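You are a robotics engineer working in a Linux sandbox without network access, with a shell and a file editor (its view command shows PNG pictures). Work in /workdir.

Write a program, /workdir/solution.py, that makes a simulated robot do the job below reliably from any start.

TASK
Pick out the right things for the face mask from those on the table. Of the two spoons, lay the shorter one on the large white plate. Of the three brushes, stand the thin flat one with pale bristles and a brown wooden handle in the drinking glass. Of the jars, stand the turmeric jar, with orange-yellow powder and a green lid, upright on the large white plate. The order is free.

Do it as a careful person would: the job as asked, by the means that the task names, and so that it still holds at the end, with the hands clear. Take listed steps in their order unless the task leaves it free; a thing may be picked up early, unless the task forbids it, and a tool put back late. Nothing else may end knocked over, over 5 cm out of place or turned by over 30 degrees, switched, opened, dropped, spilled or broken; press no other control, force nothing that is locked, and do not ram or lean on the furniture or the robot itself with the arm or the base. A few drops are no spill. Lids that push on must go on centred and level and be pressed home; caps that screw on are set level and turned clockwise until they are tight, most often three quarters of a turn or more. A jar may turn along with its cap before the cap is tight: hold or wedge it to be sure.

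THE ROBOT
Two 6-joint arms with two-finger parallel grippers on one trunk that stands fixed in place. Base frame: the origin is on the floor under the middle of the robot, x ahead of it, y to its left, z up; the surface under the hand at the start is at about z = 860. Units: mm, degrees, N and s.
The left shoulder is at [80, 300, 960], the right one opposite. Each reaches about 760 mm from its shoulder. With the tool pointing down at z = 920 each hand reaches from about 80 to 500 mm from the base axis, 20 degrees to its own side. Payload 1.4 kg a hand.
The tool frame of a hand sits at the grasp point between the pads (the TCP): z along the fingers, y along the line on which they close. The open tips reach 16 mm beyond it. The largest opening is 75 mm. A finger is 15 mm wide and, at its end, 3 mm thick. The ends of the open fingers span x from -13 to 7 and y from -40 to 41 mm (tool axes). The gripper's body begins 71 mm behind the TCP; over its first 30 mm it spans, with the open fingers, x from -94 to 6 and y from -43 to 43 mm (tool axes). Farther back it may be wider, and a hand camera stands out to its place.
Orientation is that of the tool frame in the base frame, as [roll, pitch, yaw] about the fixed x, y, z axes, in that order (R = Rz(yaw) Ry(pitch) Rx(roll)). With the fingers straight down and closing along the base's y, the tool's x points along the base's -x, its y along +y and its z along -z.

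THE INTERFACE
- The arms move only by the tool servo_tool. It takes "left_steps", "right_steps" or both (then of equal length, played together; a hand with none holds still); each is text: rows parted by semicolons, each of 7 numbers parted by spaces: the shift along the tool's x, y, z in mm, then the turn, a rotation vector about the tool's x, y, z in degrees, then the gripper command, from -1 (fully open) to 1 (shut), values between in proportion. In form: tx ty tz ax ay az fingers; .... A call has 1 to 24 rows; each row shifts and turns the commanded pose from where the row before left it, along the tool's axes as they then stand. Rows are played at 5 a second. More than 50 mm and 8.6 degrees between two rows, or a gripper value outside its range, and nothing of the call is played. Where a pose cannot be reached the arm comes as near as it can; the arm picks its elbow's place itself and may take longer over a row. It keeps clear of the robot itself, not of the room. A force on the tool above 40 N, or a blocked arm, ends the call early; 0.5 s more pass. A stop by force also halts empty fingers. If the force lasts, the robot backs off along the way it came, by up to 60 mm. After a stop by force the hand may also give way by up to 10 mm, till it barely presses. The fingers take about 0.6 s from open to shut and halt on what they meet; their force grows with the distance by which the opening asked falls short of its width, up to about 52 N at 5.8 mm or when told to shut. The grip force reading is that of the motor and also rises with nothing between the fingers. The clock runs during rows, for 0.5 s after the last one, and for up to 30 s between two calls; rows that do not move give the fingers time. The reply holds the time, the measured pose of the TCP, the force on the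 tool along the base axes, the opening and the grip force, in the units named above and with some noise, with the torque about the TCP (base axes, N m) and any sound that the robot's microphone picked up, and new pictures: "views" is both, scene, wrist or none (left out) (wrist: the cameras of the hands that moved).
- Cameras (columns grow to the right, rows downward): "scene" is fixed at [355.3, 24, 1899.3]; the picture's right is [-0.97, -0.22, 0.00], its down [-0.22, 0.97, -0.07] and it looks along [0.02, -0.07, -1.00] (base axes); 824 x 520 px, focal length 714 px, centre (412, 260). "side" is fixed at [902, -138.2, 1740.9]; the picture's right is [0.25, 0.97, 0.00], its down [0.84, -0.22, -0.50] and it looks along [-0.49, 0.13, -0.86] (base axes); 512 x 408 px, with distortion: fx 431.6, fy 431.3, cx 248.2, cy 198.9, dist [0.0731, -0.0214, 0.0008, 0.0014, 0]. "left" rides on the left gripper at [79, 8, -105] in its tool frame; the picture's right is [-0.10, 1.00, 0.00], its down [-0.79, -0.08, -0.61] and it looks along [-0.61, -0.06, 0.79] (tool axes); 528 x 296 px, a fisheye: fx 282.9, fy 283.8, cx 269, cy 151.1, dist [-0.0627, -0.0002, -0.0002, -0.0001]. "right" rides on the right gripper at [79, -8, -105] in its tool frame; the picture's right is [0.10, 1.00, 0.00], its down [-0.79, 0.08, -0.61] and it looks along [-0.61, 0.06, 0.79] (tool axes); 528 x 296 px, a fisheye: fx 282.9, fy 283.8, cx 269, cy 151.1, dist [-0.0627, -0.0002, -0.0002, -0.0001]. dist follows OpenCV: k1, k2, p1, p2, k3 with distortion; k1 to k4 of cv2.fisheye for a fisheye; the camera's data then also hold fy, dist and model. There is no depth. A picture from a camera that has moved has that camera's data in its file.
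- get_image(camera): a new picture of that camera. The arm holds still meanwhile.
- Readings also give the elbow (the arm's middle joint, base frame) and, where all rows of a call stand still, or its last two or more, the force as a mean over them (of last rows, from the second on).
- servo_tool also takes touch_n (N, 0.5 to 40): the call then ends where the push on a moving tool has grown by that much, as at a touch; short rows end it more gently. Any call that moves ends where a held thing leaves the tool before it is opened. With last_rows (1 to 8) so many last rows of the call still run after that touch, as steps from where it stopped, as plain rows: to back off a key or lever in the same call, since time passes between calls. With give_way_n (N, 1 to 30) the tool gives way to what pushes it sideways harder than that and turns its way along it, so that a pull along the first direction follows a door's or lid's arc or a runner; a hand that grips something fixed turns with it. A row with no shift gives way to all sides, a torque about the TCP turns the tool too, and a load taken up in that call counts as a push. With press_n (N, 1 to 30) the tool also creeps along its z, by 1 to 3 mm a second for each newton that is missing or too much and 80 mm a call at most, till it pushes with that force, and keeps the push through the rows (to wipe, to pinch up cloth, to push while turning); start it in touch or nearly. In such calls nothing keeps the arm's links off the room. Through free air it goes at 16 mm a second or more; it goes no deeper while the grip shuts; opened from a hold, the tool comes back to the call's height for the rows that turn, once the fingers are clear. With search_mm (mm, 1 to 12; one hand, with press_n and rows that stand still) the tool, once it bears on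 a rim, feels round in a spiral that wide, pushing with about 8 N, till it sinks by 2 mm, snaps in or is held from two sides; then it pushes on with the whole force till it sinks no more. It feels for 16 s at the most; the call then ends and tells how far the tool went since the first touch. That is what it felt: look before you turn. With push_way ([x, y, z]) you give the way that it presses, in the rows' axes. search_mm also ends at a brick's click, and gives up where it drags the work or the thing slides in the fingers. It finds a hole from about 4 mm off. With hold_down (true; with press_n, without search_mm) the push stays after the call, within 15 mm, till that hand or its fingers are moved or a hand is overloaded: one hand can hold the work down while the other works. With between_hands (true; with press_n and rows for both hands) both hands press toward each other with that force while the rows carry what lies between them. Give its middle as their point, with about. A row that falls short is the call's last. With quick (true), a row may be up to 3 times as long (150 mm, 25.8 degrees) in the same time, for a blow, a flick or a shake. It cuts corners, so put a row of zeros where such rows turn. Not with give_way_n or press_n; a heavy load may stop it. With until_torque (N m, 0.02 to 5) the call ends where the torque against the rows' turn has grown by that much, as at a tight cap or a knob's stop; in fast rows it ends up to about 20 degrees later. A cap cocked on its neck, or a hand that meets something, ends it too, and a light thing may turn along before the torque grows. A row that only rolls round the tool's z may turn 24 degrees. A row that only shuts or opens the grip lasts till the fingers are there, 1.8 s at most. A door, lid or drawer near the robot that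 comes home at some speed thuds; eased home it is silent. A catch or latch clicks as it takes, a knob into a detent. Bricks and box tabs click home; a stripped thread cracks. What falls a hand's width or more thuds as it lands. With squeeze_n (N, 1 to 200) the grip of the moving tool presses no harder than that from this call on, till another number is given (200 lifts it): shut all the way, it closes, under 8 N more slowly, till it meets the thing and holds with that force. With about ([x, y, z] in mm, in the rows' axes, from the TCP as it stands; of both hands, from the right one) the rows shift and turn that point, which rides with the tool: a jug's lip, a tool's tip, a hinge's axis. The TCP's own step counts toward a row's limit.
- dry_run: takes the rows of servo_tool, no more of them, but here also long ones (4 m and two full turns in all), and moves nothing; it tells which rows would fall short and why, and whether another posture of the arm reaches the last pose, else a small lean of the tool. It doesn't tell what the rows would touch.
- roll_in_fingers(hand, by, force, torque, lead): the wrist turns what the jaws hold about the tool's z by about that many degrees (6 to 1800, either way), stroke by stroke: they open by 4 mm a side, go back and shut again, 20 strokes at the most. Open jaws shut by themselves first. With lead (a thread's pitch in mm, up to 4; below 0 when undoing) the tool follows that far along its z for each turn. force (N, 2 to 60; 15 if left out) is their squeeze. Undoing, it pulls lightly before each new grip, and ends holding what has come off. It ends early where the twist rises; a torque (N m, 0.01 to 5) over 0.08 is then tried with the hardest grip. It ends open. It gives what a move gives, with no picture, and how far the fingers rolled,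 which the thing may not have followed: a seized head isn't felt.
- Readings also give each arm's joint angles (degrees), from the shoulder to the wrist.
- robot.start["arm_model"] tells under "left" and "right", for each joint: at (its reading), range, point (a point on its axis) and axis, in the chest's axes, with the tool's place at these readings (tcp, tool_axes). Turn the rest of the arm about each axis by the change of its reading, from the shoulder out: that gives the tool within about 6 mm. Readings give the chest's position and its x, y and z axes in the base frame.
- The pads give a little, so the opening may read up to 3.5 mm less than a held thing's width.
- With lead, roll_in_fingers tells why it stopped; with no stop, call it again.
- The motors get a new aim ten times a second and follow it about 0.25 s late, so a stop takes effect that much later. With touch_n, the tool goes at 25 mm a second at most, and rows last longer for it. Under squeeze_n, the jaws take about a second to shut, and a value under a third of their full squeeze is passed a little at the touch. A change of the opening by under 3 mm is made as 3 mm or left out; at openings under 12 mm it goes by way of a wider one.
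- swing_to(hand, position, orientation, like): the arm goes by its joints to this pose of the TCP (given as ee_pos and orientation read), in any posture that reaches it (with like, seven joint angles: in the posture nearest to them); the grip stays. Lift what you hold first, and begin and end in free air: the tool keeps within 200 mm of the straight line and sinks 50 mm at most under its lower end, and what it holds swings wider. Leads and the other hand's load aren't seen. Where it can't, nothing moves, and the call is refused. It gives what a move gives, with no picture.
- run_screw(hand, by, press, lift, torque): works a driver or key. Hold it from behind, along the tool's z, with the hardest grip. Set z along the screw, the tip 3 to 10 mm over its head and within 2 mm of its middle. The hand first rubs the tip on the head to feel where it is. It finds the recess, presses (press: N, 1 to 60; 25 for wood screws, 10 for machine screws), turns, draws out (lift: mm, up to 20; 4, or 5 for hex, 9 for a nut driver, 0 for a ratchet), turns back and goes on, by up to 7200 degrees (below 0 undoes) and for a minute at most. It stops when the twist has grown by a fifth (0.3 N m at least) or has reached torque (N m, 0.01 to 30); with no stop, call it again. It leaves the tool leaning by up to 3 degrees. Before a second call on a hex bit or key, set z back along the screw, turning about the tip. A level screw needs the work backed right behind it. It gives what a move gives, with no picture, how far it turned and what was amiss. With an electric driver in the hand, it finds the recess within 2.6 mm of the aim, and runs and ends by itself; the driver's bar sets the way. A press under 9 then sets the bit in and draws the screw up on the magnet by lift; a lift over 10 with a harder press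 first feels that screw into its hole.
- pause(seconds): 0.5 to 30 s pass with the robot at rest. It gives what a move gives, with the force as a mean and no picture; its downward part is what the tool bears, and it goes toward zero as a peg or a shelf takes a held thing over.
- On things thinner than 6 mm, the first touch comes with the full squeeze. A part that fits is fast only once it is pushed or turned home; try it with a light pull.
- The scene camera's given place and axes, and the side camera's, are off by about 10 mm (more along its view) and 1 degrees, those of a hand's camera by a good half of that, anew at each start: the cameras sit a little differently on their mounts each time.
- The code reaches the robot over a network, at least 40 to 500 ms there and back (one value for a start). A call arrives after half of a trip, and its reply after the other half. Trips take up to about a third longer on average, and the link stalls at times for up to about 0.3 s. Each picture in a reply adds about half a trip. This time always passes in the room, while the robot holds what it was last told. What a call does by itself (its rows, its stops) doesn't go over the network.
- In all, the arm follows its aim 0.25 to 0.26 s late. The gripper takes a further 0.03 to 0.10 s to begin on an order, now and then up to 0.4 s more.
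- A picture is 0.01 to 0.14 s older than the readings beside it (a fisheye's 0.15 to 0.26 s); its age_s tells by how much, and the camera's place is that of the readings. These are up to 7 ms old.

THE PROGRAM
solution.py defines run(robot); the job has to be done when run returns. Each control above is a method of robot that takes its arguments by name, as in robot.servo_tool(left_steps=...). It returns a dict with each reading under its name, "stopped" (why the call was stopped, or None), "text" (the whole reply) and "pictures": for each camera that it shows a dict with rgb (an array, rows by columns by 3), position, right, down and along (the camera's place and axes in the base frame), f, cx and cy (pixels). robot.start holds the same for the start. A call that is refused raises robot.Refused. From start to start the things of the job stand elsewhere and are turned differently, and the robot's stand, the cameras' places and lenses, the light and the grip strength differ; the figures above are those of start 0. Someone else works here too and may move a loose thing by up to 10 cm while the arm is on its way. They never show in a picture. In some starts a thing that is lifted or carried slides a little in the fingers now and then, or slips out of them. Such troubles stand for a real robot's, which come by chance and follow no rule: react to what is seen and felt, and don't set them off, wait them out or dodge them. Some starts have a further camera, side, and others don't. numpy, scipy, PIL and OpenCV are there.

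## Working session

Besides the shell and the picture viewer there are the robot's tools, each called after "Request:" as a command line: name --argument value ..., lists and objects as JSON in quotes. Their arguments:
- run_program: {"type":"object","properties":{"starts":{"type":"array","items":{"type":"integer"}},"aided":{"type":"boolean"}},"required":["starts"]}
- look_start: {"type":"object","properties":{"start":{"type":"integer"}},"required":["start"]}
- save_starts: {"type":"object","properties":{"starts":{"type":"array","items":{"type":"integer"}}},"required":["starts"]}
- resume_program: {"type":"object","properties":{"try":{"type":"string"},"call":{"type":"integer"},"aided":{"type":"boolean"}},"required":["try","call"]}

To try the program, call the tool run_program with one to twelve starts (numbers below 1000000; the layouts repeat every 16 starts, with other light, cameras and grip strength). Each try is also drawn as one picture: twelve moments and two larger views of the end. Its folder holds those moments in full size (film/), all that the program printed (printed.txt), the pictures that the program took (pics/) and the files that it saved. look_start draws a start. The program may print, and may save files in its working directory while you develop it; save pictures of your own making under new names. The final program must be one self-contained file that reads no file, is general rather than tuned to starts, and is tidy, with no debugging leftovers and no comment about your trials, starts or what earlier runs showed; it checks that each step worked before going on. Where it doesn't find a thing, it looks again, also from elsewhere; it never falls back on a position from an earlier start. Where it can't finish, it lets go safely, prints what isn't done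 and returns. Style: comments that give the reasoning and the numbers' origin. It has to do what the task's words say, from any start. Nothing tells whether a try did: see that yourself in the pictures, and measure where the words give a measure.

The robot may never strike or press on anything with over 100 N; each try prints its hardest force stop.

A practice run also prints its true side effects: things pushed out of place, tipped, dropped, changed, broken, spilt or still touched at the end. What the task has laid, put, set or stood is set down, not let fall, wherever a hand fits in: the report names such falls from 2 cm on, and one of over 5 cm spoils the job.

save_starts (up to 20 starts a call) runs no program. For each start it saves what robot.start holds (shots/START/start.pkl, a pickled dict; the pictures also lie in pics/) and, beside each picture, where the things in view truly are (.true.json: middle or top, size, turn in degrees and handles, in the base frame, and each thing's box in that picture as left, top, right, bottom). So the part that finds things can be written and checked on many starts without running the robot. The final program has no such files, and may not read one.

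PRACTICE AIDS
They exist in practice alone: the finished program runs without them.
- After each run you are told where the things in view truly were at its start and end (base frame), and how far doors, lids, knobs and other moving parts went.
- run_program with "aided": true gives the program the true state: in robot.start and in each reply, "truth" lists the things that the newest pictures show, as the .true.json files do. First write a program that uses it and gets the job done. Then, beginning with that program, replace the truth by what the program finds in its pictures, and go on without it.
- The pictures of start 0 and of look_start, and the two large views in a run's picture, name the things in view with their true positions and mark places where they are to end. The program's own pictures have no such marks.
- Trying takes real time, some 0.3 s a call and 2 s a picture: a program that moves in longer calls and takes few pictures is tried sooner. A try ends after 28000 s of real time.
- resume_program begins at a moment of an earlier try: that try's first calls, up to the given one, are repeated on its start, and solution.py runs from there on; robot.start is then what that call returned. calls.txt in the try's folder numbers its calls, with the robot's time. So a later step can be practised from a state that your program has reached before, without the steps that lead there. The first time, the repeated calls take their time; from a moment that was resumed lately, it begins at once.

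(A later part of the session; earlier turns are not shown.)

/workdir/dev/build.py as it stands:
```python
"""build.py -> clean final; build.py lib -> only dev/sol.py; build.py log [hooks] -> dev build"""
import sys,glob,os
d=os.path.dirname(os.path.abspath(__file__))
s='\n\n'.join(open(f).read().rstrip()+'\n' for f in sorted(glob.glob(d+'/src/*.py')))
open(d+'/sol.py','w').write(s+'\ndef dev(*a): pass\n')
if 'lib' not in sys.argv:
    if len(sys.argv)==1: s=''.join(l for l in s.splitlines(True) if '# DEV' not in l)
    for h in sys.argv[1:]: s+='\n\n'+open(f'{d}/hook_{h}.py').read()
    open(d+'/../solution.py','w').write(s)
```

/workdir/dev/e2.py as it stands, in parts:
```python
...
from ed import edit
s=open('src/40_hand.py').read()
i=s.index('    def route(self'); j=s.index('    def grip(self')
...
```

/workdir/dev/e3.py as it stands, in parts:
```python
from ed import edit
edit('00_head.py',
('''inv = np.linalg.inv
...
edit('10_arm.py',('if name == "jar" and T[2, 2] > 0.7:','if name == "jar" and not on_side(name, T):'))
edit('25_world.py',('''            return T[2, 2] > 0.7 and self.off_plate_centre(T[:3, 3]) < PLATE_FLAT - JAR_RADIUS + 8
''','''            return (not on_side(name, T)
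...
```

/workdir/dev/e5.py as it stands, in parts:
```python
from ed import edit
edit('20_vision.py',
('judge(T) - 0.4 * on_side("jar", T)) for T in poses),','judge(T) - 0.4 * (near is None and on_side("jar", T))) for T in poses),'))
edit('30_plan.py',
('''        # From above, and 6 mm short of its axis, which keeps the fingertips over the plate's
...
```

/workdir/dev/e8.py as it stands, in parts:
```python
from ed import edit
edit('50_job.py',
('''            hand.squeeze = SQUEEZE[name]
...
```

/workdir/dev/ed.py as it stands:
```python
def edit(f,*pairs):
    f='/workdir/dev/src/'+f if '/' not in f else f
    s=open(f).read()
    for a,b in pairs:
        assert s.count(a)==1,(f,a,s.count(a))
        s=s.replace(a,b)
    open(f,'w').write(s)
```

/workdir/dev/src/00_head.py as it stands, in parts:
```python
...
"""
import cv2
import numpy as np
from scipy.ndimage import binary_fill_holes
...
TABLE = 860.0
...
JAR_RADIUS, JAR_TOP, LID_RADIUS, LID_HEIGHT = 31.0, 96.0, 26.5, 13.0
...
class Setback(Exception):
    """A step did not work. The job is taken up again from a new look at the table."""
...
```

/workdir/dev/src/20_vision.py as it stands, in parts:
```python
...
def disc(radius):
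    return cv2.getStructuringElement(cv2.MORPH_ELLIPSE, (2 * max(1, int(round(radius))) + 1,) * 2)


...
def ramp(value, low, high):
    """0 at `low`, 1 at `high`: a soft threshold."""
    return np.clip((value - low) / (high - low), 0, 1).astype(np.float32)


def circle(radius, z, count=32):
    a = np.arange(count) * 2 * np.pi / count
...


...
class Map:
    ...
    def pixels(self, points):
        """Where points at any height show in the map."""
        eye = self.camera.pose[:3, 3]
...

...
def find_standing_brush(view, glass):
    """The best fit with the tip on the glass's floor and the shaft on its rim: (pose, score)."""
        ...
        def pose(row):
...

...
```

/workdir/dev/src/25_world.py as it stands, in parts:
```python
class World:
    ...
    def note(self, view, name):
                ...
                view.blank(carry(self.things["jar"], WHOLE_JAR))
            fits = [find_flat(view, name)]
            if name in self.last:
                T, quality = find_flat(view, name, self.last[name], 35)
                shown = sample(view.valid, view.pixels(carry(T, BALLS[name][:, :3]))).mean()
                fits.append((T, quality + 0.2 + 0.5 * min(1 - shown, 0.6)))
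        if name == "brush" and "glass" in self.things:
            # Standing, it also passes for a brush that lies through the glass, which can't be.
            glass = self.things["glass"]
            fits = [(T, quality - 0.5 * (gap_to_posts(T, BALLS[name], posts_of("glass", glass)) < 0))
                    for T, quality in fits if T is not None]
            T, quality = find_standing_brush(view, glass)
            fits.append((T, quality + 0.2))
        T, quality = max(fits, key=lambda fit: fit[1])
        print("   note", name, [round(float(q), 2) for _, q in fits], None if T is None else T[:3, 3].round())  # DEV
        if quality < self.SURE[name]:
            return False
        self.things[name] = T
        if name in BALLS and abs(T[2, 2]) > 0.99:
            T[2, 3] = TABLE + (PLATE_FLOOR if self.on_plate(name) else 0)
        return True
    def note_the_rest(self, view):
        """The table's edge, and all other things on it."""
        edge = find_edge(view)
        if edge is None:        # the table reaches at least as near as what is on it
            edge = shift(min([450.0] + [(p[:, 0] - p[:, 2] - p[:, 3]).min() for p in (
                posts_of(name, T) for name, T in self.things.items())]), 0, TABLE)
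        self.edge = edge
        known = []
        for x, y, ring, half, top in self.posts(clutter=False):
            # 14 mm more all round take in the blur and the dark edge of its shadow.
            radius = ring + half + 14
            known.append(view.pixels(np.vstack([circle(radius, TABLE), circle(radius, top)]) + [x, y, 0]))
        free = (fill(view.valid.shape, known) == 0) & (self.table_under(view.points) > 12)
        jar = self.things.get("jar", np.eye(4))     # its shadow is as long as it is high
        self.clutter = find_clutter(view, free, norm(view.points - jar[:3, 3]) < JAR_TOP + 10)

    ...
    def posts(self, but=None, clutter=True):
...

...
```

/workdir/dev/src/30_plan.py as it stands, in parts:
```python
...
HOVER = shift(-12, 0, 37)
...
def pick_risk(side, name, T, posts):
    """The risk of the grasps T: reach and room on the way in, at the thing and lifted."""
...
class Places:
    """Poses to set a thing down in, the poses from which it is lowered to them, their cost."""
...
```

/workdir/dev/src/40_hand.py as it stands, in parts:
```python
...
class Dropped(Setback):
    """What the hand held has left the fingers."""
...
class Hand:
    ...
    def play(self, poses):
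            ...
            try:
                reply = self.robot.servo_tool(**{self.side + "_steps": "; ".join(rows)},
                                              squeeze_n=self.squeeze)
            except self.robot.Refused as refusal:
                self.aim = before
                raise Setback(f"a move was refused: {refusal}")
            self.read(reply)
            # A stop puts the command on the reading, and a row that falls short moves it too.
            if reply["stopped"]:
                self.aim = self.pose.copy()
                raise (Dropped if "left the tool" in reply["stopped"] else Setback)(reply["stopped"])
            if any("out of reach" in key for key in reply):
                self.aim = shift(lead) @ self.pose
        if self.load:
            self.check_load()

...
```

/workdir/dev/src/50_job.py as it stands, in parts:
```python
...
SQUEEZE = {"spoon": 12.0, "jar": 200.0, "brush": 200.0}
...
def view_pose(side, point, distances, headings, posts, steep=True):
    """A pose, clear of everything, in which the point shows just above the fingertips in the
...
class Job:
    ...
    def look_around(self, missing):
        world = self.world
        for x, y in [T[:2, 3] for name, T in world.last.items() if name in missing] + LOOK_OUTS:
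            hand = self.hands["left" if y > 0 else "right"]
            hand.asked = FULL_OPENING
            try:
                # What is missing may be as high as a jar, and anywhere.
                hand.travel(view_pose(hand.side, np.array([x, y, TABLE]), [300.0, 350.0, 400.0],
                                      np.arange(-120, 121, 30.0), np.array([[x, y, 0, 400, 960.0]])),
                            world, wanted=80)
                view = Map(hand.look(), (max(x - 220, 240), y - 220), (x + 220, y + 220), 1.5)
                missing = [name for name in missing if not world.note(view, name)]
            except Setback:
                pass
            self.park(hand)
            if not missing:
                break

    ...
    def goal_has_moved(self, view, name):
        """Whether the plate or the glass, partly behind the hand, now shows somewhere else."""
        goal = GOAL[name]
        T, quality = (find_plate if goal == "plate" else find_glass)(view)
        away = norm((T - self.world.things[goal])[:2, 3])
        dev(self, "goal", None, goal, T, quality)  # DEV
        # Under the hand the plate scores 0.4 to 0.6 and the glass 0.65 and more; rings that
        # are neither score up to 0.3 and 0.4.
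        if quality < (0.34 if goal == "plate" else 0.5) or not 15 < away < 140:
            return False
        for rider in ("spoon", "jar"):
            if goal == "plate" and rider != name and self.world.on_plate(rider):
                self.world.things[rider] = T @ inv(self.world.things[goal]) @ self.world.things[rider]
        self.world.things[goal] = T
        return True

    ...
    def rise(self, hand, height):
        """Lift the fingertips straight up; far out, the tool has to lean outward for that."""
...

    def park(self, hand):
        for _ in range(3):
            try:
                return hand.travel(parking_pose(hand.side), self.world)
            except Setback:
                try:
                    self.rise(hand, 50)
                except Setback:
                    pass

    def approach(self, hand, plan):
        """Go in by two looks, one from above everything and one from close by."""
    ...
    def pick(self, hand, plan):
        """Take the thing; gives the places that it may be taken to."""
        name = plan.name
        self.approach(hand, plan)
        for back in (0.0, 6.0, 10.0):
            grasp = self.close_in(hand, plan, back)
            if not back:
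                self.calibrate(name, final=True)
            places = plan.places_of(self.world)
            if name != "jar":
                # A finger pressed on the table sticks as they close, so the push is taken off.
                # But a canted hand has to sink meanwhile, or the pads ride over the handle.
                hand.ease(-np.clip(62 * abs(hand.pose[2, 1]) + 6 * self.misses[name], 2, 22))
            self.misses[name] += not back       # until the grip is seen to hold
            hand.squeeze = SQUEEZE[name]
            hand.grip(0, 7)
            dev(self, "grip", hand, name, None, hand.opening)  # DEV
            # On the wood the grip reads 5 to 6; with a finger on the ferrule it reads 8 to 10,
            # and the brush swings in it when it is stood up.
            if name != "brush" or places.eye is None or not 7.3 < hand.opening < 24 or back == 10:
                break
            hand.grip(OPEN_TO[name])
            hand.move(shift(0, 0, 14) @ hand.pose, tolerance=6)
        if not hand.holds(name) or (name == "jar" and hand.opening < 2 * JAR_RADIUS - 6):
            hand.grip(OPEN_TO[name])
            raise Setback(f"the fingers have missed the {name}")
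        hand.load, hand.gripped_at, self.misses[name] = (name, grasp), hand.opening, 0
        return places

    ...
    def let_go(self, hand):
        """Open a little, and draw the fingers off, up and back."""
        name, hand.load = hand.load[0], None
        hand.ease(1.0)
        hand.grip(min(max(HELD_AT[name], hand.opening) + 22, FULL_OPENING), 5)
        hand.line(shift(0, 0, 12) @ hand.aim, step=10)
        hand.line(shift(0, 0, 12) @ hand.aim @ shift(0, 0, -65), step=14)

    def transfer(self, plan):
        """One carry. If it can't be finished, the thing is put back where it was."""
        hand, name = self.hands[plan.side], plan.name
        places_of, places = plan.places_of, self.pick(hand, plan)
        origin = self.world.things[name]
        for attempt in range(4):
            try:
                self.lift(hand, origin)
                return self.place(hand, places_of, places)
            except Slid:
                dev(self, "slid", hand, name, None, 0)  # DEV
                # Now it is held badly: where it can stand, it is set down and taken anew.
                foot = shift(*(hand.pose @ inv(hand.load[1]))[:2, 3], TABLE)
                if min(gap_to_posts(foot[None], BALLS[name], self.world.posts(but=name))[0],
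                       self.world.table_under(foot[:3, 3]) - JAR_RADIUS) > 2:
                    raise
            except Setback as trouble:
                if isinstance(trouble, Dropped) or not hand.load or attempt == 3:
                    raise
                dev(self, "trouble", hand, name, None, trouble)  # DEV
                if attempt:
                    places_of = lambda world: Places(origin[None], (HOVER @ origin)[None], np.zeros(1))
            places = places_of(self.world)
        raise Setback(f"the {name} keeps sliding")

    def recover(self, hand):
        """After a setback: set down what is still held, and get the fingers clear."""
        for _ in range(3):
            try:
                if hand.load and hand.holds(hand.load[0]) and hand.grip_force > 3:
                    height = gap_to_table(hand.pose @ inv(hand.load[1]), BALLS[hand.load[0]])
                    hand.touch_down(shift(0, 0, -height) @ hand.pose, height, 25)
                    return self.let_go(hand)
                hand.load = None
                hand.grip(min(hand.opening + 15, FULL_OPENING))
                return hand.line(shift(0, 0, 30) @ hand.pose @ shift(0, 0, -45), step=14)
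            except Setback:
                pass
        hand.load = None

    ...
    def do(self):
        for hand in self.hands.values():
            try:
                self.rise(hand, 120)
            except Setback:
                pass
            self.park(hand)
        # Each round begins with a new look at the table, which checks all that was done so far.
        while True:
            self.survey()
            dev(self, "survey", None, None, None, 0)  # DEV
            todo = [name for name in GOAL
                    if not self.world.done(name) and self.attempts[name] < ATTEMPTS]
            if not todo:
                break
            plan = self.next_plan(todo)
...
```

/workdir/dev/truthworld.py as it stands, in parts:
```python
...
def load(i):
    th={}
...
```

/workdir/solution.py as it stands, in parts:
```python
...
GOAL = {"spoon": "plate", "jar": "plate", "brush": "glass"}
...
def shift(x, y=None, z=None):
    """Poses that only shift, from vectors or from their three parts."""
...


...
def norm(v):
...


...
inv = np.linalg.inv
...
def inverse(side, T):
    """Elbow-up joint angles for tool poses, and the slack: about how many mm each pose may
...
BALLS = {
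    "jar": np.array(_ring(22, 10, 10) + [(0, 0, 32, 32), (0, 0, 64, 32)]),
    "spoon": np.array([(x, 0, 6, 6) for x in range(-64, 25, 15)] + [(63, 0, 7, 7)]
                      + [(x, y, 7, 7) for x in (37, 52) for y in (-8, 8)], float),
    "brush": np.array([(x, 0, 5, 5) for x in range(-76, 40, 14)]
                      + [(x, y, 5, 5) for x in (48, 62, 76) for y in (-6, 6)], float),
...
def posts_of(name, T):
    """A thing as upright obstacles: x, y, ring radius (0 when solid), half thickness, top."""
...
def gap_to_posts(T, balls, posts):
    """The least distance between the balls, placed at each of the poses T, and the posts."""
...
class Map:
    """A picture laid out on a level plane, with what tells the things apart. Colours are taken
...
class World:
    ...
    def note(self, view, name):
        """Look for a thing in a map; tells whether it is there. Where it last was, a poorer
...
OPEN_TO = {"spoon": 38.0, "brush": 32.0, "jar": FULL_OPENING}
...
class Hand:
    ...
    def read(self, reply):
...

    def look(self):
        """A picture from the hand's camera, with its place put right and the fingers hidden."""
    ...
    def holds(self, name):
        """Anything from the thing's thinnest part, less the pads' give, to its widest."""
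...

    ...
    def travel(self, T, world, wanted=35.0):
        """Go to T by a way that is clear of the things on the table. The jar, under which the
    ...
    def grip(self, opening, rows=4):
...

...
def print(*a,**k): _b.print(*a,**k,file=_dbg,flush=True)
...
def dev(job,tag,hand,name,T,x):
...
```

View /workdir/dev/out/s.png

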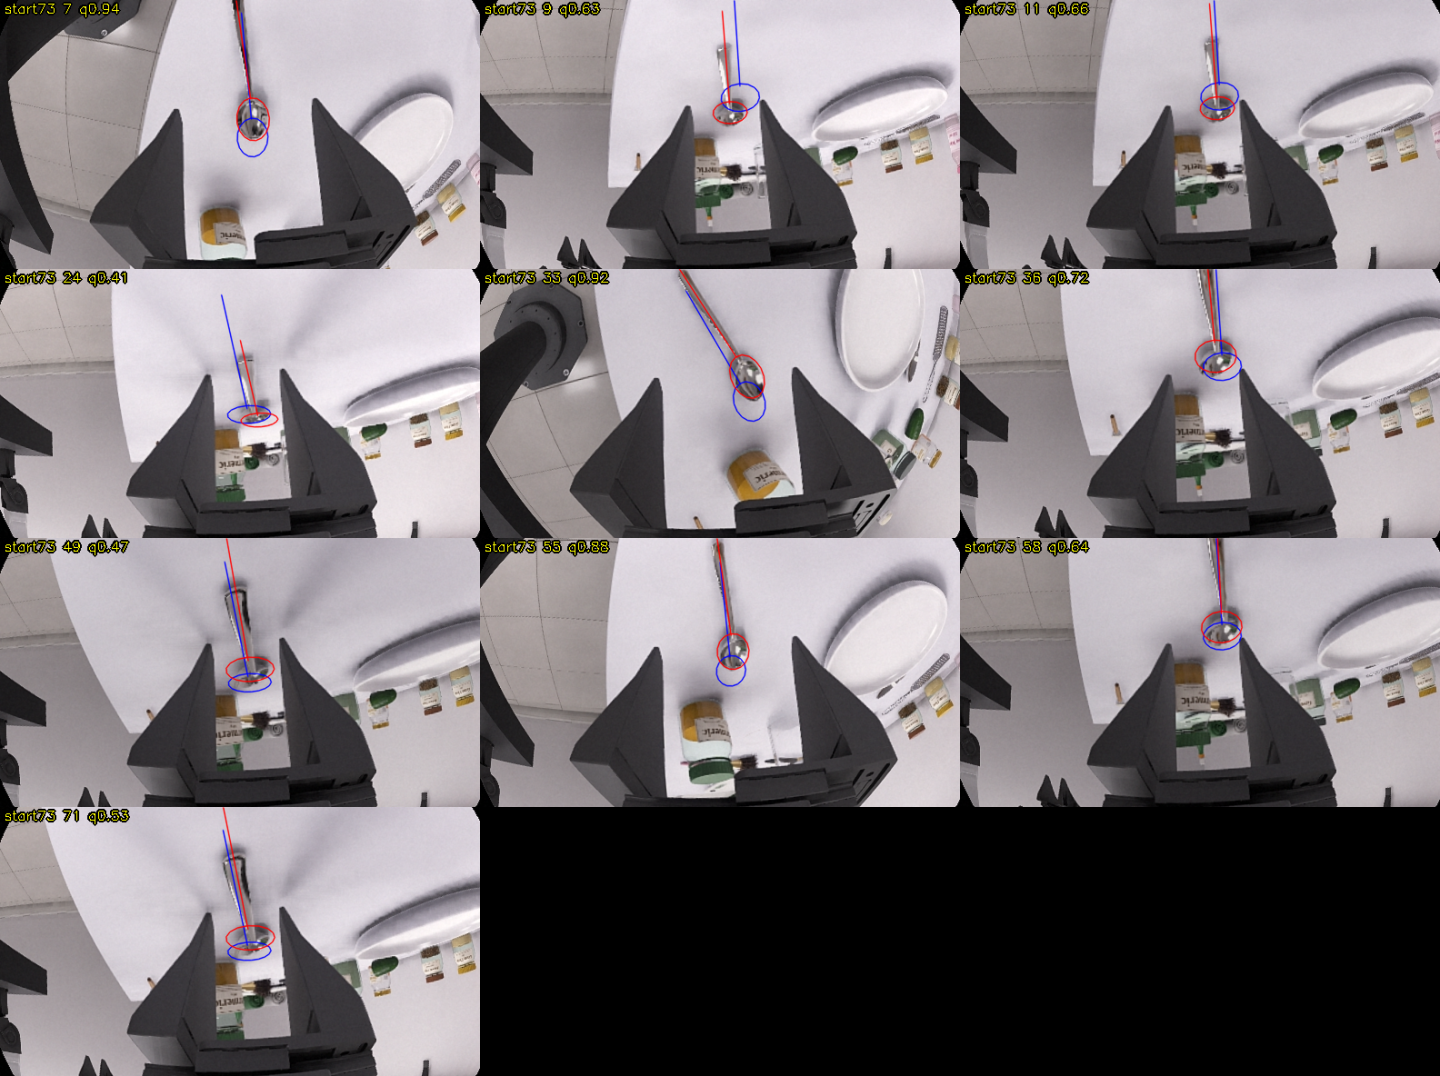

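```bash
cd /workdir/dev; cat > /tmp/e6.py <<'E'
import sys; sys.path.insert(0,'/workdir/dev')
from ed import edit
edit('50_job.py',
('''                # But a canted hand has to sink meanwhile, or the pads ride over the handle.
''','''                # But a canted hand has to sink meanwhile, or the pads ride over the handle: about
                # a mm of push for each degree, and more after a miss.
'''),
('''            self.misses[name] += not back       # until the grip is seen to hold
            hand.squeeze = SQUEEZE[name]
            hand.grip(0, 7)
''','''            hand.squeeze = SQUEEZE[name]
            with suppress(Dropped):     # touched and lost: the opening tells that below
                hand.grip(0, 7)
'''),
('''            hand.grip(OPEN_TO[name])
            raise Setback(f"the fingers have missed the {name}")
        hand.load, hand.gripped_at, self.misses[name] = (name, grasp), hand.opening, 0
''','''            self.misses[name] += 1
            hand.grip(OPEN_TO[name])
            raise Setback(f"the fingers have missed the {name}")
        hand.load, hand.gripped_at = (name, grasp), hand.opening
'''),
('''            try:
                # What is missing may be as high as a jar, and anywhere.
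                hand.travel(view_pose(hand.side, np.array([x, y, TABLE]), [300.0, 350.0, 400.0],
                                      np.arange(-120, 121, 30.0), np.array([[x, y, 0, 400, 960.0]])),
                            world, wanted=80)
                view = Map(hand.look(), (max(x - 220, 240), y - 220), (x + 220, y + 220), 1.5)
                missing = [name for name in missing if not world.note(view, name)]
            except Setback:
                pass
''','''            # What is missing may be as high as a jar, and anywhere.
            anything = np.array([[x, y, 0, 400, TABLE + JAR_TOP + 4]])
            with suppress(Setback):
                hand.travel(view_pose(hand.side, np.array([x, y, TABLE]), [300.0, 350.0, 400.0],
                                      np.arange(-120, 121, 30.0), anything), world, wanted=80)
                view = Map(hand.look(), (max(x - 220, 240), y - 220), (x + 220, y + 220), 1.5)
                missing = [name for name in missing if not world.note(view, name)]
'''),
('''                try:
                    self.rise(hand, 50)
                except Setback:
                    pass
''','''                with suppress(Setback):
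                    self.rise(hand, 50)
'''),
('''            try:
                if hand.load and hand.holds(hand.load[0]) and hand.grip_force > 3:''','''            with suppress(Setback):
                if hand.load and hand.holds(hand.load[0]) and hand.grip_force > 3:'''),
('''step=14)
            except Setback:
                pass
        hand.load = None''','''step=14)
        hand.load = None'''),
('''            try:
                self.rise(hand, 120)
            except Setback:
                pass
''','''            with suppress(Setback):
                self.rise(hand, 120)
'''))
edit('00_head.py',('import cv2\n','from contextlib import suppress\n\nimport cv2\n'))
E
python3 /tmp/e6.py; python3 build.py; cd ..; awk 'length>100{print FILENAME":"FNR": "$0}' solution.py; python3 - <<'E'
import ast,re,collections
s=open('/workdir/solution.py').read(); t=ast.parse(s)
names=collections.Counter(re.findall(r'[A-Za-z_]\w*',re.sub(r'#.*','',s)))
for n in ast.walk(t):
    if isinstance(n,(ast.FunctionDef,ast.ClassDef)) and names[n.name]<2: print('unused def',n.name)
    if isinstance(n,ast.Name) and isinstance(n.ctx,ast.Store) and names[n.id]<2: print('unused name',n.id,n.lineno)
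    if isinstance(n,ast.Attribute) and isinstance(n.ctx,ast.Store) and names[n.attr]<2: print('unused attr',n.attr,n.lineno)
for f in ast.walk(t):
    if isinstance(f,ast.FunctionDef):
        loads={n.id for n in ast.walk(f) if isinstance(n,ast.Name) and isinstance(n.ctx,ast.Load)}
        for n in ast.walk(f):
            if isinstance(n,ast.Name) and isinstance(n.ctx,ast.Store) and n.id not in loads and n.id!='_': print('unused local',f.name,n.id)
            if isinstance(n,ast.ExceptHandler) and n.name and n.name not in loads: print('unused exc',f.name,n.name)
        for a in f.args.args:
            if a.arg not in loads and a.arg!='self': print('unused arg',f.name,a.arg)
E
grep -nE "print\(|dev\(|DEV|start [0-9]|trial|run [0-9]" solution.py
```

```text
solution.py:390:             self.steel = np.maximum(self.steel, ramp(cv2.erode(outlined, disc(1.5 / step)), 0.02, 0.06))
solution.py:787:             fits = [(T, quality - 0.5 * (gap_to_posts(T, BALLS[name], posts_of("glass", glass)) < 0))
solution.py:810:             known.append(view.pixels(np.vstack([circle(radius, TABLE), circle(radius, top)]) + [x, y, 0]))
solution.py:1088:                 onward = np.minimum(onward, placed[key] + pick_risk(side, name, rest @ grasp, posts))
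solution.py:1139:     vias, slack = inverse(side, shift(np.column_stack([first, second])[keep, :, None] * radial) @ line)
solution.py:1237:                 raise (Dropped if "left the tool" in reply["stopped"] else Setback)(reply["stopped"])
solution.py:1511:                 self.world.things[rider] = T @ inv(self.world.things[goal]) @ self.world.things[rider]
solution.py:1545:         if pick_risk(hand.side, name, (T @ plan.grasp)[None], world.posts(but=name))[0] > plan.cost + 0.6:
solution.py:1695:                     places_of = lambda world: Places(origin[None], (HOVER @ origin)[None], np.zeros(1))
unused local blank feature
unused local blank feature
unused exc do trouble
1749:                print("Not done:", WORDS[name])
```

```bash
cd /workdir/dev; cat > /tmp/e7.py <<'E'
import sys; sys.path.insert(0,'/workdir/dev')
from ed import edit
edit('20_vision.py',
('''            self.steel = np.maximum(self.steel, ramp(cv2.erode(outlined, disc(1.5 / step)), 0.02, 0.06))
''','''            outlined = cv2.erode(outlined, disc(1.5 / step))
            self.steel = np.maximum(self.steel, ramp(outlined, 0.02, 0.06))
'''))
edit('25_world.py',
('''            glass = self.things["glass"]
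            fits = [(T, quality - 0.5 * (gap_to_posts(T, BALLS[name], posts_of("glass", glass)) < 0))
                    for T, quality in fits if T is not None]
            T, quality = find_standing_brush(view, glass)
''','''            wall = posts_of("glass", self.things["glass"])
            fits = [(T, quality - 0.5 * (gap_to_posts(T, BALLS[name], wall) < 0))
                    for T, quality in fits if T is not None]
            T, quality = find_standing_brush(view, self.things["glass"])
'''),
('''            radius = ring + half + 14
            known.append(view.pixels(np.vstack([circle(radius, TABLE), circle(radius, top)]) + [x, y, 0]))
''','''            body = np.vstack([circle(ring + half + 14, z) for z in (TABLE, top)])
            known.append(view.pixels(body + [x, y, 0]))
'''))
edit('30_plan.py',
('''                onward = np.minimum(onward, placed[key] + pick_risk(side, name, rest @ grasp, posts))
''','''                picked = pick_risk(side, name, rest @ grasp, posts)
                onward = np.minimum(onward, picked + placed[key])
'''),
('''    vias, slack = inverse(side, shift(np.column_stack([first, second])[keep, :, None] * radial) @ line)
''','''    aside = np.column_stack([first, second])[keep, :, None] * radial
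    vias, slack = inverse(side, shift(aside) @ line)
'''))
edit('40_hand.py',
('''            if reply["stopped"]:
                self.aim = self.pose.copy()
                raise (Dropped if "left the tool" in reply["stopped"] else Setback)(reply["stopped"])
''','''            why = reply["stopped"]
            if why:
                self.aim = self.pose.copy()
                raise Dropped(why) if "left the tool" in why else Setback(why)
'''))
edit('50_job.py',
('''        goal = GOAL[name]
        T, quality = (find_plate if goal == "plate" else find_glass)(view)
        away = norm((T - self.world.things[goal])[:2, 3])
''','''        goal, things = GOAL[name], self.world.things
        T, quality = (find_plate if goal == "plate" else find_glass)(view)
        away = norm((T - things[goal])[:2, 3])
'''),
('''                self.world.things[rider] = T @ inv(self.world.things[goal]) @ self.world.things[rider]
        self.world.things[goal] = T
''','''                things[rider] = T @ inv(things[goal]) @ things[rider]
        things[goal] = T
'''),
('''        if pick_risk(hand.side, name, (T @ plan.grasp)[None], world.posts(but=name))[0] > plan.cost + 0.6:
''','''        cost = pick_risk(hand.side, name, (T @ plan.grasp)[None], world.posts(but=name))[0]
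        if cost > plan.cost + 0.6:      # where it really is, the planned grasp no longer suits
'''),
('''        origin = self.world.things[name]
''','''        origin = self.world.things[name]
        back = Places(origin[None], (HOVER @ origin)[None], np.zeros(1))
'''),
('''places_of = lambda world: Places(origin[None], (HOVER @ origin)[None], np.zeros(1))''','''places_of = lambda world: back'''),
('''            except Setback as trouble:
                dev(self, "setback", hand, name, None, trouble)  # DEV
''','''            except Setback:
                dev(self, "setback", hand, name, None, __import__("sys").exc_info()[1])  # DEV
'''))
E
python3 /tmp/e7.py; python3 build.py; cd ..; awk 'length>100{print FILENAME":"FNR": "$0}' solution.py; python3 -c "import ast;ast.parse(open('solution.py').read())"; wc -l solution.py; grep -n "^# ---" solution.py; sed -n '/^class World/,+3p' solution.py; grep -n -B3 "^class World" solution.py; sed -n '/    def pick(/,/    def lift/p' solution.py
```

```text
1759 solution.py
15:# ------------------------------------------------------------------------------ the things
32:# -------------------------------------------------------------------------------- geometry
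94:# --------------------------------------------------------------------------- arm kinematics
147:# -------------------------------------------------------------------------------- clearance
218:# ---------------------------------------------------------------------------------- cameras
324:# ------------------------------------------------------------------------ the hand's camera
355:# ------------------------------------------------------------------------ maps of the table
435:# -------------------------------------------------------------------- the spoon and the brush
560:# ------------------------------------------------------------------- the plate and the glass
612:# ---------------------------------------------------------------------------------- the jar
710:# ------------------------------------------------------------- the table and what else is on it
855:# --------------------------------------------------------------------------------- planning
1170:# ------------------------------------------------------------------------------- the hands
1370:# ---------------------------------------------------------------------------------- the job
class World:
    """What stands where, in the frame of the arms' readings."""

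    # The least score of a fit that is believed. True ones mostly score 0.8 and more, the other
749-    return np.array(posts).reshape(-1, 5)
750-
751-
752:class World:
    def pick(self, hand, plan):
        """Take the thing; gives the places that it may be taken to."""
        name = plan.name
        self.approach(hand, plan)
        for back in (0.0, 6.0, 10.0):
            grasp = self.close_in(hand, plan, back)
            if not back:
                self.calibrate(name, final=True)
            places = plan.places_of(self.world)
            if name != "jar":
                # A finger pressed on the table sticks as they close, so the push is taken off.
                # But a canted hand has to sink meanwhile, or the pads ride over the handle: about
                # a mm of push for each degree, and more after a miss.
                hand.ease(-np.clip(62 * abs(hand.pose[2, 1]) + 6 * self.misses[name], 2, 22))
            hand.squeeze = SQUEEZE[name]
            with suppress(Dropped):     # touched and lost: the opening tells that below
                hand.grip(0, 7)
            # On the wood the grip reads 5 to 6; with a finger on the ferrule it reads 8 to 10,
            # and the brush swings in it when it is stood up.
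            if name != "brush" or places.eye is None or not 7.3 < hand.opening < 24 or back == 10:
                break
            hand.grip(OPEN_TO[name])
            hand.move(shift(0, 0, 14) @ hand.pose, tolerance=6)
        if not hand.holds(name) or (name == "jar" and hand.opening < 2 * JAR_RADIUS - 6):
            self.misses[name] += 1
            hand.grip(OPEN_TO[name])
            raise Setback(f"the fingers have missed the {name}")
        hand.load, hand.gripped_at = (name, grasp), hand.opening
        return places

    def lift(self, hand, origin):
```

```bash
cd /workdir/dev; python3 - <<'E'
p='src/25_world.py'; s=open(p).read()
h='# '+'-'*(90-len(' what is where'))+' what is where\n'
open(p,'w').write(h+s)
E
python3 build.py; sed -n 752,754p ../solution.py; cp -r src src_bak7; cp ../solution.py final_v1.py
```

```text
# ---------------------------------------------------------------------------- what is where
class World:
    """What stands where, in the frame of the arms' readings."""
```

Request:
run_program --starts '[1000,1001,1002,1003,1004,1005,1006,1007,1008,1009,1010,1011]'

```text
start 1000: the program ran to its end; ended at 237 s after 165 calls; force stops 0; side effects: none; picture: runs/025_start1000/film.png
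truly, at the start (base frame, mm): mask brush middle [511.0, -111.0, 864.0], turned 79.0 degrees; tumbler middle [684.0, -123.0, 906.0], turned 75.0 degrees; turmeric jar middle [482.0, 54.0, 906.0], turned 152.0 degrees; plate middle [676.0, 151.0, 871.0], turned -9.0 degrees; teaspoon middle [455.0, 251.0, 867.0], turned 93.0 degrees; makeup brush middle [620.0, -250.0, 876.0], turned 0.0 degrees; lid middle [482.0, 54.0, 949.0], turned 152.0 degrees; small glass bowl middle [740.0, 400.0, 884.0], turned -90.0 degrees; kitchen scale tare button middle [690.0, -509.0, 879.0], slid to -0.0 (shut 0.0, open 2.0); kitchen scale middle [780.0, -460.0, 869.0], turned -94.0 degrees; green clay jar middle [800.0, -100.0, 906.0], turned -90.0 degrees
truly, at the end (base frame, mm): mask brush middle [665.0, -118.0, 938.0], turned 172.0 degrees; tumbler middle [684.0, -123.0, 906.0], turned 75.0 degrees; turmeric jar middle [647.0, 157.0, 912.0], turned 171.0 degrees; plate middle [676.0, 151.0, 871.0], turned -9.0 degrees; teaspoon middle [713.0, 142.0, 873.0], turned -96.0 degrees
truly, parts that move: kitchen scale tare button slides from 0 (shut) to 2 (open) mm: -0 at the start, -0 to -0 on the way, -0 at the end

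start 1001: the program ran to its end; ended at 216 s after 140 calls; force stops 0; side effects: none; picture: runs/025_start1001/film.png
truly, at the start (base frame, mm): mask brush middle [449.0, -232.0, 864.0], turned -83.0 degrees; tumbler middle [669.0, -104.0, 906.0], turned -34.0 degrees; turmeric jar middle [514.0, -84.0, 906.0], turned 157.0 degrees; plate middle [720.0, 99.0, 871.0], turned -13.0 degrees; teaspoon middle [462.0, 135.0, 867.0], turned -61.0 degrees; lid middle [514.0, -84.0, 949.0], turned 157.0 degrees; makeup brush middle [620.0, -300.0, 876.0], turned 0.0 degrees; small glass bowl middle [740.0, 350.0, 884.0], turned -90.0 degrees; kitchen scale tare button middle [690.0, -559.0, 879.0], slid to -0.0 (shut 0.0, open 2.0); green clay jar middle [800.0, -150.0, 906.0], turned -90.0 degrees; lid middle [800.0, -150.0, 949.0], turned -90.0 degrees; kitchen scale middle [780.0, -510.0, 869.0], turned -94.0 degrees; tea strainer middle [730.0, 550.0, 884.0], turned 75.0 degrees
truly, at the end (base frame, mm): mask brush middle [690.0, -107.0, 938.0], turned 1.0 degrees; tumbler middle [669.0, -104.0, 906.0], turned -33.0 degrees; turmeric jar middle [676.0, 137.0, 912.0], turned 177.0 degrees; plate middle [720.0, 99.0, 871.0], turned -13.0 degrees; teaspoon middle [731.0, 96.0, 873.0], turned 30.0 degrees
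truly, parts that move: kitchen scale tare button slides from 0 (shut) to 2 (open) mm: -0 at the start, -0 to -0 on the way, -0 at the end

start 1002: the program ran to its end; ended at 236 s after 153 calls; force stops 0; side effects: none; picture: runs/025_start1002/film.png
truly, at the start (base frame, mm): mask brush middle [459.0, -315.0, 864.0], turned 49.0 degrees; tumbler middle [588.0, -220.0, 906.0], turned 114.0 degrees; turmeric jar middle [440.0, -102.0, 906.0], turned 87.0 degrees; plate middle [651.0, -4.0, 871.0], turned 8.0 degrees; teaspoon middle [432.0, 97.0, 867.0], turned 121.0 degrees; small glass bowl middle [740.0, 200.0, 884.0], turned -90.0 degrees; tea strainer middle [730.0, 400.0, 884.0], turned 75.0 degrees; makeup brush middle [620.0, -450.0, 876.0], turned 0.0 degrees; lid middle [440.0, -102.0, 949.0], turned 87.0 degrees; sponge middle [730.0, 570.0, 876.0]
truly, at the end (base frame, mm): mask brush middle [608.0, -225.0, 937.0], turned -15.0 degrees; tumbler middle [588.0, -220.0, 906.0], turned 114.0 degrees; turmeric jar middle [619.0, -13.0, 912.0], turned 57.0 degrees; plate middle [651.0, -4.0, 871.0], turned 8.0 degrees; teaspoon middle [690.0, -5.0, 873.0], turned 93.0 degrees; makeup brush middle [620.0, -450.0, 876.0], turned 0.0 degrees

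start 1003: the program ran to its end; ended at 199 s after 133 calls; force stops 0; side effects: none; picture: runs/025_start1003/film.png
truly, at the start (base frame, mm): mask brush middle [393.0, -193.0, 864.0], turned 50.0 degrees; tumbler middle [581.0, -8.0, 906.0], turned -122.0 degrees; turmeric jar middle [462.0, -41.0, 906.0], turned -60.0 degrees; plate middle [651.0, 207.0, 871.0], turned 98.0 degrees; teaspoon middle [372.0, 249.0, 867.0], turned 66.0 degrees; makeup brush middle [570.0, -200.0, 876.0], turned 0.0 degrees; lid middle [462.0, -41.0, 949.0], turned -60.0 degrees; kitchen scale tare button middle [640.0, -459.0, 879.0], slid to -0.0 (shut 0.0, open 2.0); small glass bowl middle [690.0, 450.0, 884.0], turned -90.0 degrees; kitchen scale middle [730.0, -410.0, 869.0], turned -94.0 degrees; spoon middle [790.0, 170.0, 869.0], turned -90.0 degrees; makeup brush middle [790.0, -230.0, 876.0], turned 0.0 degrees; green clay jar middle [750.0, -50.0, 906.0], turned -90.0 degrees; lid middle [750.0, -50.0, 949.0], turned -90.0 degrees
truly, at the end (base frame, mm): mask brush middle [599.0, 1.0, 938.0], turned 20.0 degrees; tumbler middle [581.0, -8.0, 906.0], turned -122.0 degrees; turmeric jar middle [624.0, 207.0, 912.0], turned -44.0 degrees; plate middle [651.0, 207.0, 871.0], turned 98.0 degrees; teaspoon middle [700.0, 207.0, 873.0], turned 82.0 degrees; kitchen scale tare button middle [640.0, -459.0, 879.0], slid to -0.0 (shut 0.0, open 2.0)
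truly, parts that move: kitchen scale tare button slides from 0 (shut) to 2 (open) mm: -0 at the start, -0 to -0 on the way, -0 at the end

start 1004: the program ran to its end; ended at 199 s after 121 calls; force stops 0; side effects: none; picture: runs/025_start1004/film.png
truly, at the start (base frame, mm): mask brush middle [417.0, -284.0, 864.0], turned 4.0 degrees; tumbler middle [471.0, -168.0, 906.0], turned 36.0 degrees; turmeric jar middle [416.0, -32.0, 906.0], turned -153.0 degrees; plate middle [632.0, 53.0, 871.0], turned -165.0 degrees; teaspoon middle [355.0, 235.0, 867.0], turned 115.0 degrees; small glass bowl middle [640.0, 300.0, 884.0], turned -90.0 degrees; kitchen scale tare button middle [590.0, -609.0, 879.0], slid to -0.0 (shut 0.0, open 2.0); makeup brush middle [520.0, -350.0, 876.0], turned 0.0 degrees; tea strainer middle [630.0, 500.0, 884.0], turned 75.0 degrees; lid middle [416.0, -32.0, 949.0], turned -153.0 degrees; kitchen scale middle [680.0, -560.0, 869.0], turned -94.0 degrees; large glass bowl middle [800.0, 335.0, 895.0], turned -90.0 degrees; sponge middle [630.0, 670.0, 876.0]
truly, at the end (base frame, mm): mask brush middle [491.0, -174.0, 937.0], turned -12.0 degrees; tumbler middle [471.0, -168.0, 906.0], turned 36.0 degrees; turmeric jar middle [603.0, 64.0, 912.0], turned -135.0 degrees; plate middle [632.0, 53.0, 871.0], turned -165.0 degrees; teaspoon middle [672.0, 33.0, 873.0], turned 60.0 degrees; makeup brush middle [520.0, -350.0, 876.0], turned 0.0 degrees; kitchen scale tare button middle [590.0, -609.0, 879.0], slid to -0.0 (shut 0.0, open 2.0); tea strainer middle [630.0, 500.0, 884.0], turned 75.0 degrees; sponge middle [630.0, 670.0, 876.0]; kitchen scale middle [680.0, -560.0, 869.0], turned -94.0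 degrees
truly, parts that move: kitchen scale tare button slides from 0 (shut) to 2 (open) mm: -0 at the start, -0 to -0 on the way, -0 at the end

start 1005: the program ran to its end; ended at 264 s after 180 calls; force stops 0; side effects: none; picture: runs/025_start1005/film.png
truly, at the start (base frame, mm): mask brush middle [419.0, -196.0, 864.0], turned -156.0 degrees; tumbler middle [632.0, -211.0, 906.0], turned 83.0 degrees; turmeric jar middle [463.0, 34.0, 906.0], turned -82.0 degrees; plate middle [681.0, 105.0, 871.0], turned 6.0 degrees; teaspoon middle [483.0, 163.0, 867.0], turned -88.0 degrees; makeup brush middle [570.0, -300.0, 876.0], turned 0.0 degrees; lid middle [463.0, 34.0, 949.0], turned -82.0 degrees; small glass bowl middle [690.0, 350.0, 884.0], turned -90.0 degrees; kitchen scale tare button middle [640.0, -559.0, 879.0], slid to -0.0 (shut 0.0, open 2.0); green clay jar middle [750.0, -150.0, 906.0], turned -90.0 degrees; lid middle [750.0, -150.0, 949.0], turned -90.0 degrees; kitchen scale middle [730.0, -510.0, 869.0], turned -94.0 degrees; tea strainer middle [680.0, 550.0, 884.0], turned 75.0 degrees; makeup brush middle [790.0, -330.0, 876.0], turned 0.0 degrees
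truly, at the end (base frame, mm): mask brush middle [642.0, -192.0, 938.0], turned 46.0 degrees; tumbler middle [632.0, -211.0, 906.0], turned 83.0 degrees; turmeric jar middle [645.0, 119.0, 912.0], turned -72.0 degrees; plate middle [681.0, 105.0, 871.0], turned 5.0 degrees; teaspoon middle [716.0, 94.0, 873.0], turned 58.0 degrees; kitchen scale tare button middle [640.0, -559.0, 879.0], slid to -0.0 (shut 0.0, open 2.0); makeup brush middle [570.0, -300.0, 876.0], turned 0.0 degrees
truly, parts that move: kitchen scale tare button slides from 0 (shut) to 2 (open) mm: -0 at the start, -0 to -0 on the way, -0 at the end

start 1006: the program ran to its end; ended at 212 s after 141 calls; force stops 0; side effects: none; picture: runs/025_start1006/film.png
truly, at the start (base frame, mm): mask brush middle [406.0, -195.0, 864.0], turned 58.0 degrees; tumbler middle [643.0, -137.0, 906.0], turned -148.0 degrees; turmeric jar middle [507.0, -98.0, 906.0], turned -5.0 degrees; plate middle [655.0, 141.0, 871.0], turned 5.0 degrees; teaspoon middle [454.0, 136.0, 867.0], turned -117.0 degrees; makeup brush middle [570.0, -300.0, 876.0], turned 0.0 degrees; lid middle [507.0, -98.0, 949.0], turned -5.0 degrees; small glass bowl middle [690.0, 350.0, 884.0], turned -90.0 degrees; kitchen scale tare button middle [640.0, -559.0, 879.0], slid to -0.0 (shut 0.0, open 2.0); green clay jar middle [750.0, -150.0, 906.0], turned -90.0 degrees; lid middle [750.0, -150.0, 949.0], turned -90.0 degrees; kitchen scale middle [730.0, -510.0, 869.0], turned -94.0 degrees; tea strainer middle [680.0, 550.0, 884.0], turned 75.0 degrees; makeup brush middle [790.0, -330.0, 876.0], turned 0.0 degrees
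truly, at the end (base frame, mm): mask brush middle [664.0, -135.0, 938.0], turned 14.0 degrees; tumbler middle [643.0, -137.0, 906.0], turned -148.0 degrees; turmeric jar middle [627.0, 147.0, 912.0], turned 15.0 degrees; plate middle [655.0, 141.0, 871.0], turned 5.0 degrees; teaspoon middle [700.0, 138.0, 873.0], turned -99.0 degrees; kitchen scale tare button middle [640.0, -559.0, 879.0], slid to -0.0 (shut 0.0, open 2.0); makeup brush middle [570.0, -300.0, 876.0], turned 0.0 degrees
truly, parts that move: kitchen scale tare button slides from 0 (shut) to 2 (open) mm: -0 at the start, -0 to -0 on the way, -0 at the end

start 1007: the program ran to its end; ended at 283 s after 188 calls; force stops 0; side effects: none; picture: runs/025_start1007/film.png
truly, at the start (base frame, mm): mask brush middle [508.0, -208.0, 864.0], turned 175.0 degrees; tumbler middle [689.0, -102.0, 906.0], turned 147.0 degrees; turmeric jar middle [432.0, 11.0, 906.0], turned -120.0 degrees; plate middle [709.0, 130.0, 871.0], turned 40.0 degrees; teaspoon middle [479.0, 308.0, 867.0], turned 82.0 degrees; makeup brush middle [620.0, -300.0, 876.0], turned 0.0 degrees; lid middle [432.0, 11.0, 949.0], turned -120.0 degrees; small glass bowl middle [740.0, 350.0, 884.0], turned -90.0 degrees; kitchen scale tare button middle [690.0, -559.0, 879.0], slid to -0.0 (shut 0.0, open 2.0); green clay jar middle [800.0, -150.0, 906.0], turned -90.0 degrees; kitchen scale middle [780.0, -510.0, 869.0], turned -94.0 degrees; lid middle [800.0, -150.0, 949.0], turned -90.0 degrees; tea strainer middle [730.0, 550.0, 884.0], turned 75.0 degrees
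truly, at the end (base frame, mm): mask brush middle [709.0, -106.0, 938.0], turned -20.0 degrees; tumbler middle [689.0, -102.0, 906.0], turned 147.0 degrees; turmeric jar middle [681.0, 155.0, 912.0], turned -81.0 degrees; plate middle [709.0, 130.0, 871.0], turned 40.0 degrees; teaspoon middle [732.0, 131.0, 873.0], turned -113.0 degrees
truly, parts that move: kitchen scale tare button slides from 0 (shut) to 2 (open) mm: -0 at the start, -0 to -0 on the way, -0 at the end

start 1008: the program ran to its end; ended at 202 s after 125 calls; force stops 0; side effects: none; picture: runs/025_start1008/film.png
truly, at the start (base frame, mm): mask brush middle [340.0, -202.0, 864.0], turned -86.0 degrees; tumbler middle [549.0, -157.0, 906.0], turned 27.0 degrees; turmeric jar middle [421.0, -173.0, 906.0], turned 81.0 degrees; plate middle [611.0, 80.0, 871.0], turned -56.0 degrees; teaspoon middle [353.0, 154.0, 867.0], turned 149.0 degrees; lid middle [421.0, -173.0, 949.0], turned 81.0 degrees; makeup brush middle [520.0, -350.0, 876.0], turned 0.0 degrees; small glass bowl middle [640.0, 300.0, 884.0], turned -90.0 degrees; green clay jar middle [700.0, -200.0, 906.0], turned -90.0 degrees; lid middle [700.0, -200.0, 949.0], turned -90.0 degrees; tea strainer middle [630.0, 500.0, 884.0], turned 75.0 degrees; kitchen scale tare button middle [590.0, -609.0, 879.0], slid to -0.0 (shut 0.0, open 2.0); makeup brush middle [740.0, -380.0, 876.0], turned 0.0 degrees; kitchen scale middle [680.0, -560.0, 869.0], turned -94.0 degrees; large glass bowl middle [800.0, 335.0, 895.0], turned -90.0 degrees; sponge middle [630.0, 670.0, 876.0]
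truly, at the end (base frame, mm): mask brush middle [567.0, -147.0, 937.0], turned 23.0 degrees; tumbler middle [549.0, -157.0, 906.0], turned 27.0 degrees; turmeric jar middle [566.0, 93.0, 912.0], turned 101.0 degrees; plate middle [611.0, 80.0, 871.0], turned -56.0 degrees; teaspoon middle [634.0, 79.0, 873.0], turned -98.0 degrees; makeup brush middle [520.0, -350.0, 876.0], turned 0.0 degrees; kitchen scale tare button middle [590.0, -609.0, 879.0], slid to -0.0 (shut 0.0, open 2.0); tea strainer middle [630.0, 500.0, 884.0], turned 75.0 degrees
truly, parts that move: kitchen scale tare button slides from 0 (shut) to 2 (open) mm: -0 at the start, -0 to -0 on the way, -0 at the end

start 1009: the program ran to its end; ended at 302 s after 166 calls; force stops 0; side effects: none; picture: runs/025_start1009/film.png
truly, at the start (base frame, mm): mask brush middle [491.0, -67.0, 864.0], turned 178.0 degrees; tumbler middle [581.0, 17.0, 906.0], turned 58.0 degrees; turmeric jar middle [450.0, 63.0, 906.0], turned -117.0 degrees; plate middle [743.0, 246.0, 871.0], turned -103.0 degrees; teaspoon middle [441.0, 211.0, 867.0], turned -40.0 degrees; lid middle [450.0, 63.0, 949.0], turned -117.0 degrees; makeup brush middle [620.0, -200.0, 876.0], turned 0.0 degrees; kitchen scale tare button middle [690.0, -459.0, 879.0], slid to -0.0 (shut 0.0, open 2.0); small glass bowl middle [740.0, 450.0, 884.0], turned -90.0 degrees; kitchen scale middle [780.0, -410.0, 869.0], turned -94.0 degrees
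truly, at the end (base frame, mm): mask brush middle [601.0, 14.0, 938.0], turned -11.0 degrees; tumbler middle [581.0, 17.0, 906.0], turned 58.0 degrees; turmeric jar middle [702.0, 250.0, 912.0], turned -57.0 degrees; plate middle [743.0, 246.0, 871.0], turned -103.0 degrees; teaspoon middle [755.0, 209.0, 873.0], turned 47.0 degrees
truly, parts that move: kitchen scale tare button slides from 0 (shut) to 2 (open) mm: -0 at the start, -0 to -0 on the way, -0 at the end

start 1010: the program ran to its end; ended at 253 s after 169 calls; force stops 0; side effects: none; picture: runs/025_start1010/film.png
truly, at the start (base frame, mm): mask brush middle [495.0, -198.0, 864.0], turned 150.0 degrees; tumbler middle [658.0, -217.0, 906.0], turned 84.0 degrees; turmeric jar middle [419.0, -41.0, 906.0], turned 173.0 degrees; plate middle [669.0, 58.0, 871.0], turned 134.0 degrees; teaspoon middle [435.0, 230.0, 867.0], turned -82.0 degrees; makeup brush middle [620.0, -300.0, 876.0], turned 0.0 degrees; lid middle [419.0, -41.0, 949.0], turned 173.0 degrees; small glass bowl middle [740.0, 350.0, 884.0], turned -90.0 degrees; kitchen scale tare button middle [690.0, -559.0, 879.0], slid to -0.0 (shut 0.0, open 2.0); green clay jar middle [800.0, -150.0, 906.0], turned -90.0 degrees; lid middle [800.0, -150.0, 949.0], turned -90.0 degrees; tea strainer middle [730.0, 550.0, 884.0], turned 75.0 degrees; kitchen scale middle [780.0, -510.0, 869.0], turned -94.0 degrees
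truly, at the end (base frame, mm): mask brush middle [679.0, -214.0, 938.0], turned 1.0 degrees; tumbler middle [658.0, -217.0, 906.0], turned 85.0 degrees; turmeric jar middle [631.0, 83.0, 912.0], turned -173.0 degrees; plate middle [669.0, 58.0, 871.0], turned 134.0 degrees; teaspoon middle [693.0, 49.0, 873.0], turned -122.0 degrees
truly, parts that move: kitchen scale tare button slides from 0 (shut) to 2 (open) mm: -0 at the start, -0 to -0 on the way, -0 at the end

start 1011: the program ran to its end; ended at 257 s after 174 calls; force stops 0; side effects: none; picture: runs/025_start1011/film.png
truly, at the start (base frame, mm): mask brush middle [517.0, -275.0, 864.0], turned -172.0 degrees; tumbler middle [619.0, -178.0, 906.0], turned -117.0 degrees; turmeric jar middle [463.0, -180.0, 906.0], turned -169.0 degrees; plate middle [688.0, 103.0, 871.0], turned 5.0 degrees; teaspoon middle [473.0, 76.0, 867.0], turned 111.0 degrees; small glass bowl middle [740.0, 300.0, 884.0], turned -90.0 degrees; kitchen scale tare button middle [690.0, -609.0, 879.0], slid to -0.0 (shut 0.0, open 2.0); makeup brush middle [620.0, -350.0, 876.0], turned 0.0 degrees; lid middle [463.0, -180.0, 949.0], turned -169.0 degrees; tea strainer middle [730.0, 500.0, 884.0], turned 75.0 degrees
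truly, at the end (base frame, mm): mask brush middle [635.0, -192.0, 937.0], turned -34.0 degrees; tumbler middle [619.0, -178.0, 906.0], turned -116.0 degrees; turmeric jar middle [656.0, 140.0, 912.0], turned -148.0 degrees; plate middle [688.0, 103.0, 871.0], turned 5.0 degrees; teaspoon middle [708.0, 84.0, 873.0], turned -139.0 degrees; makeup brush middle [620.0, -350.0, 876.0], turned 0.0 degrees
truly, parts that move: kitchen scale tare button slides from 0 (shut) to 2 (open) mm: -0 at the start, -0 to -0 on the way, -0 at the end
```

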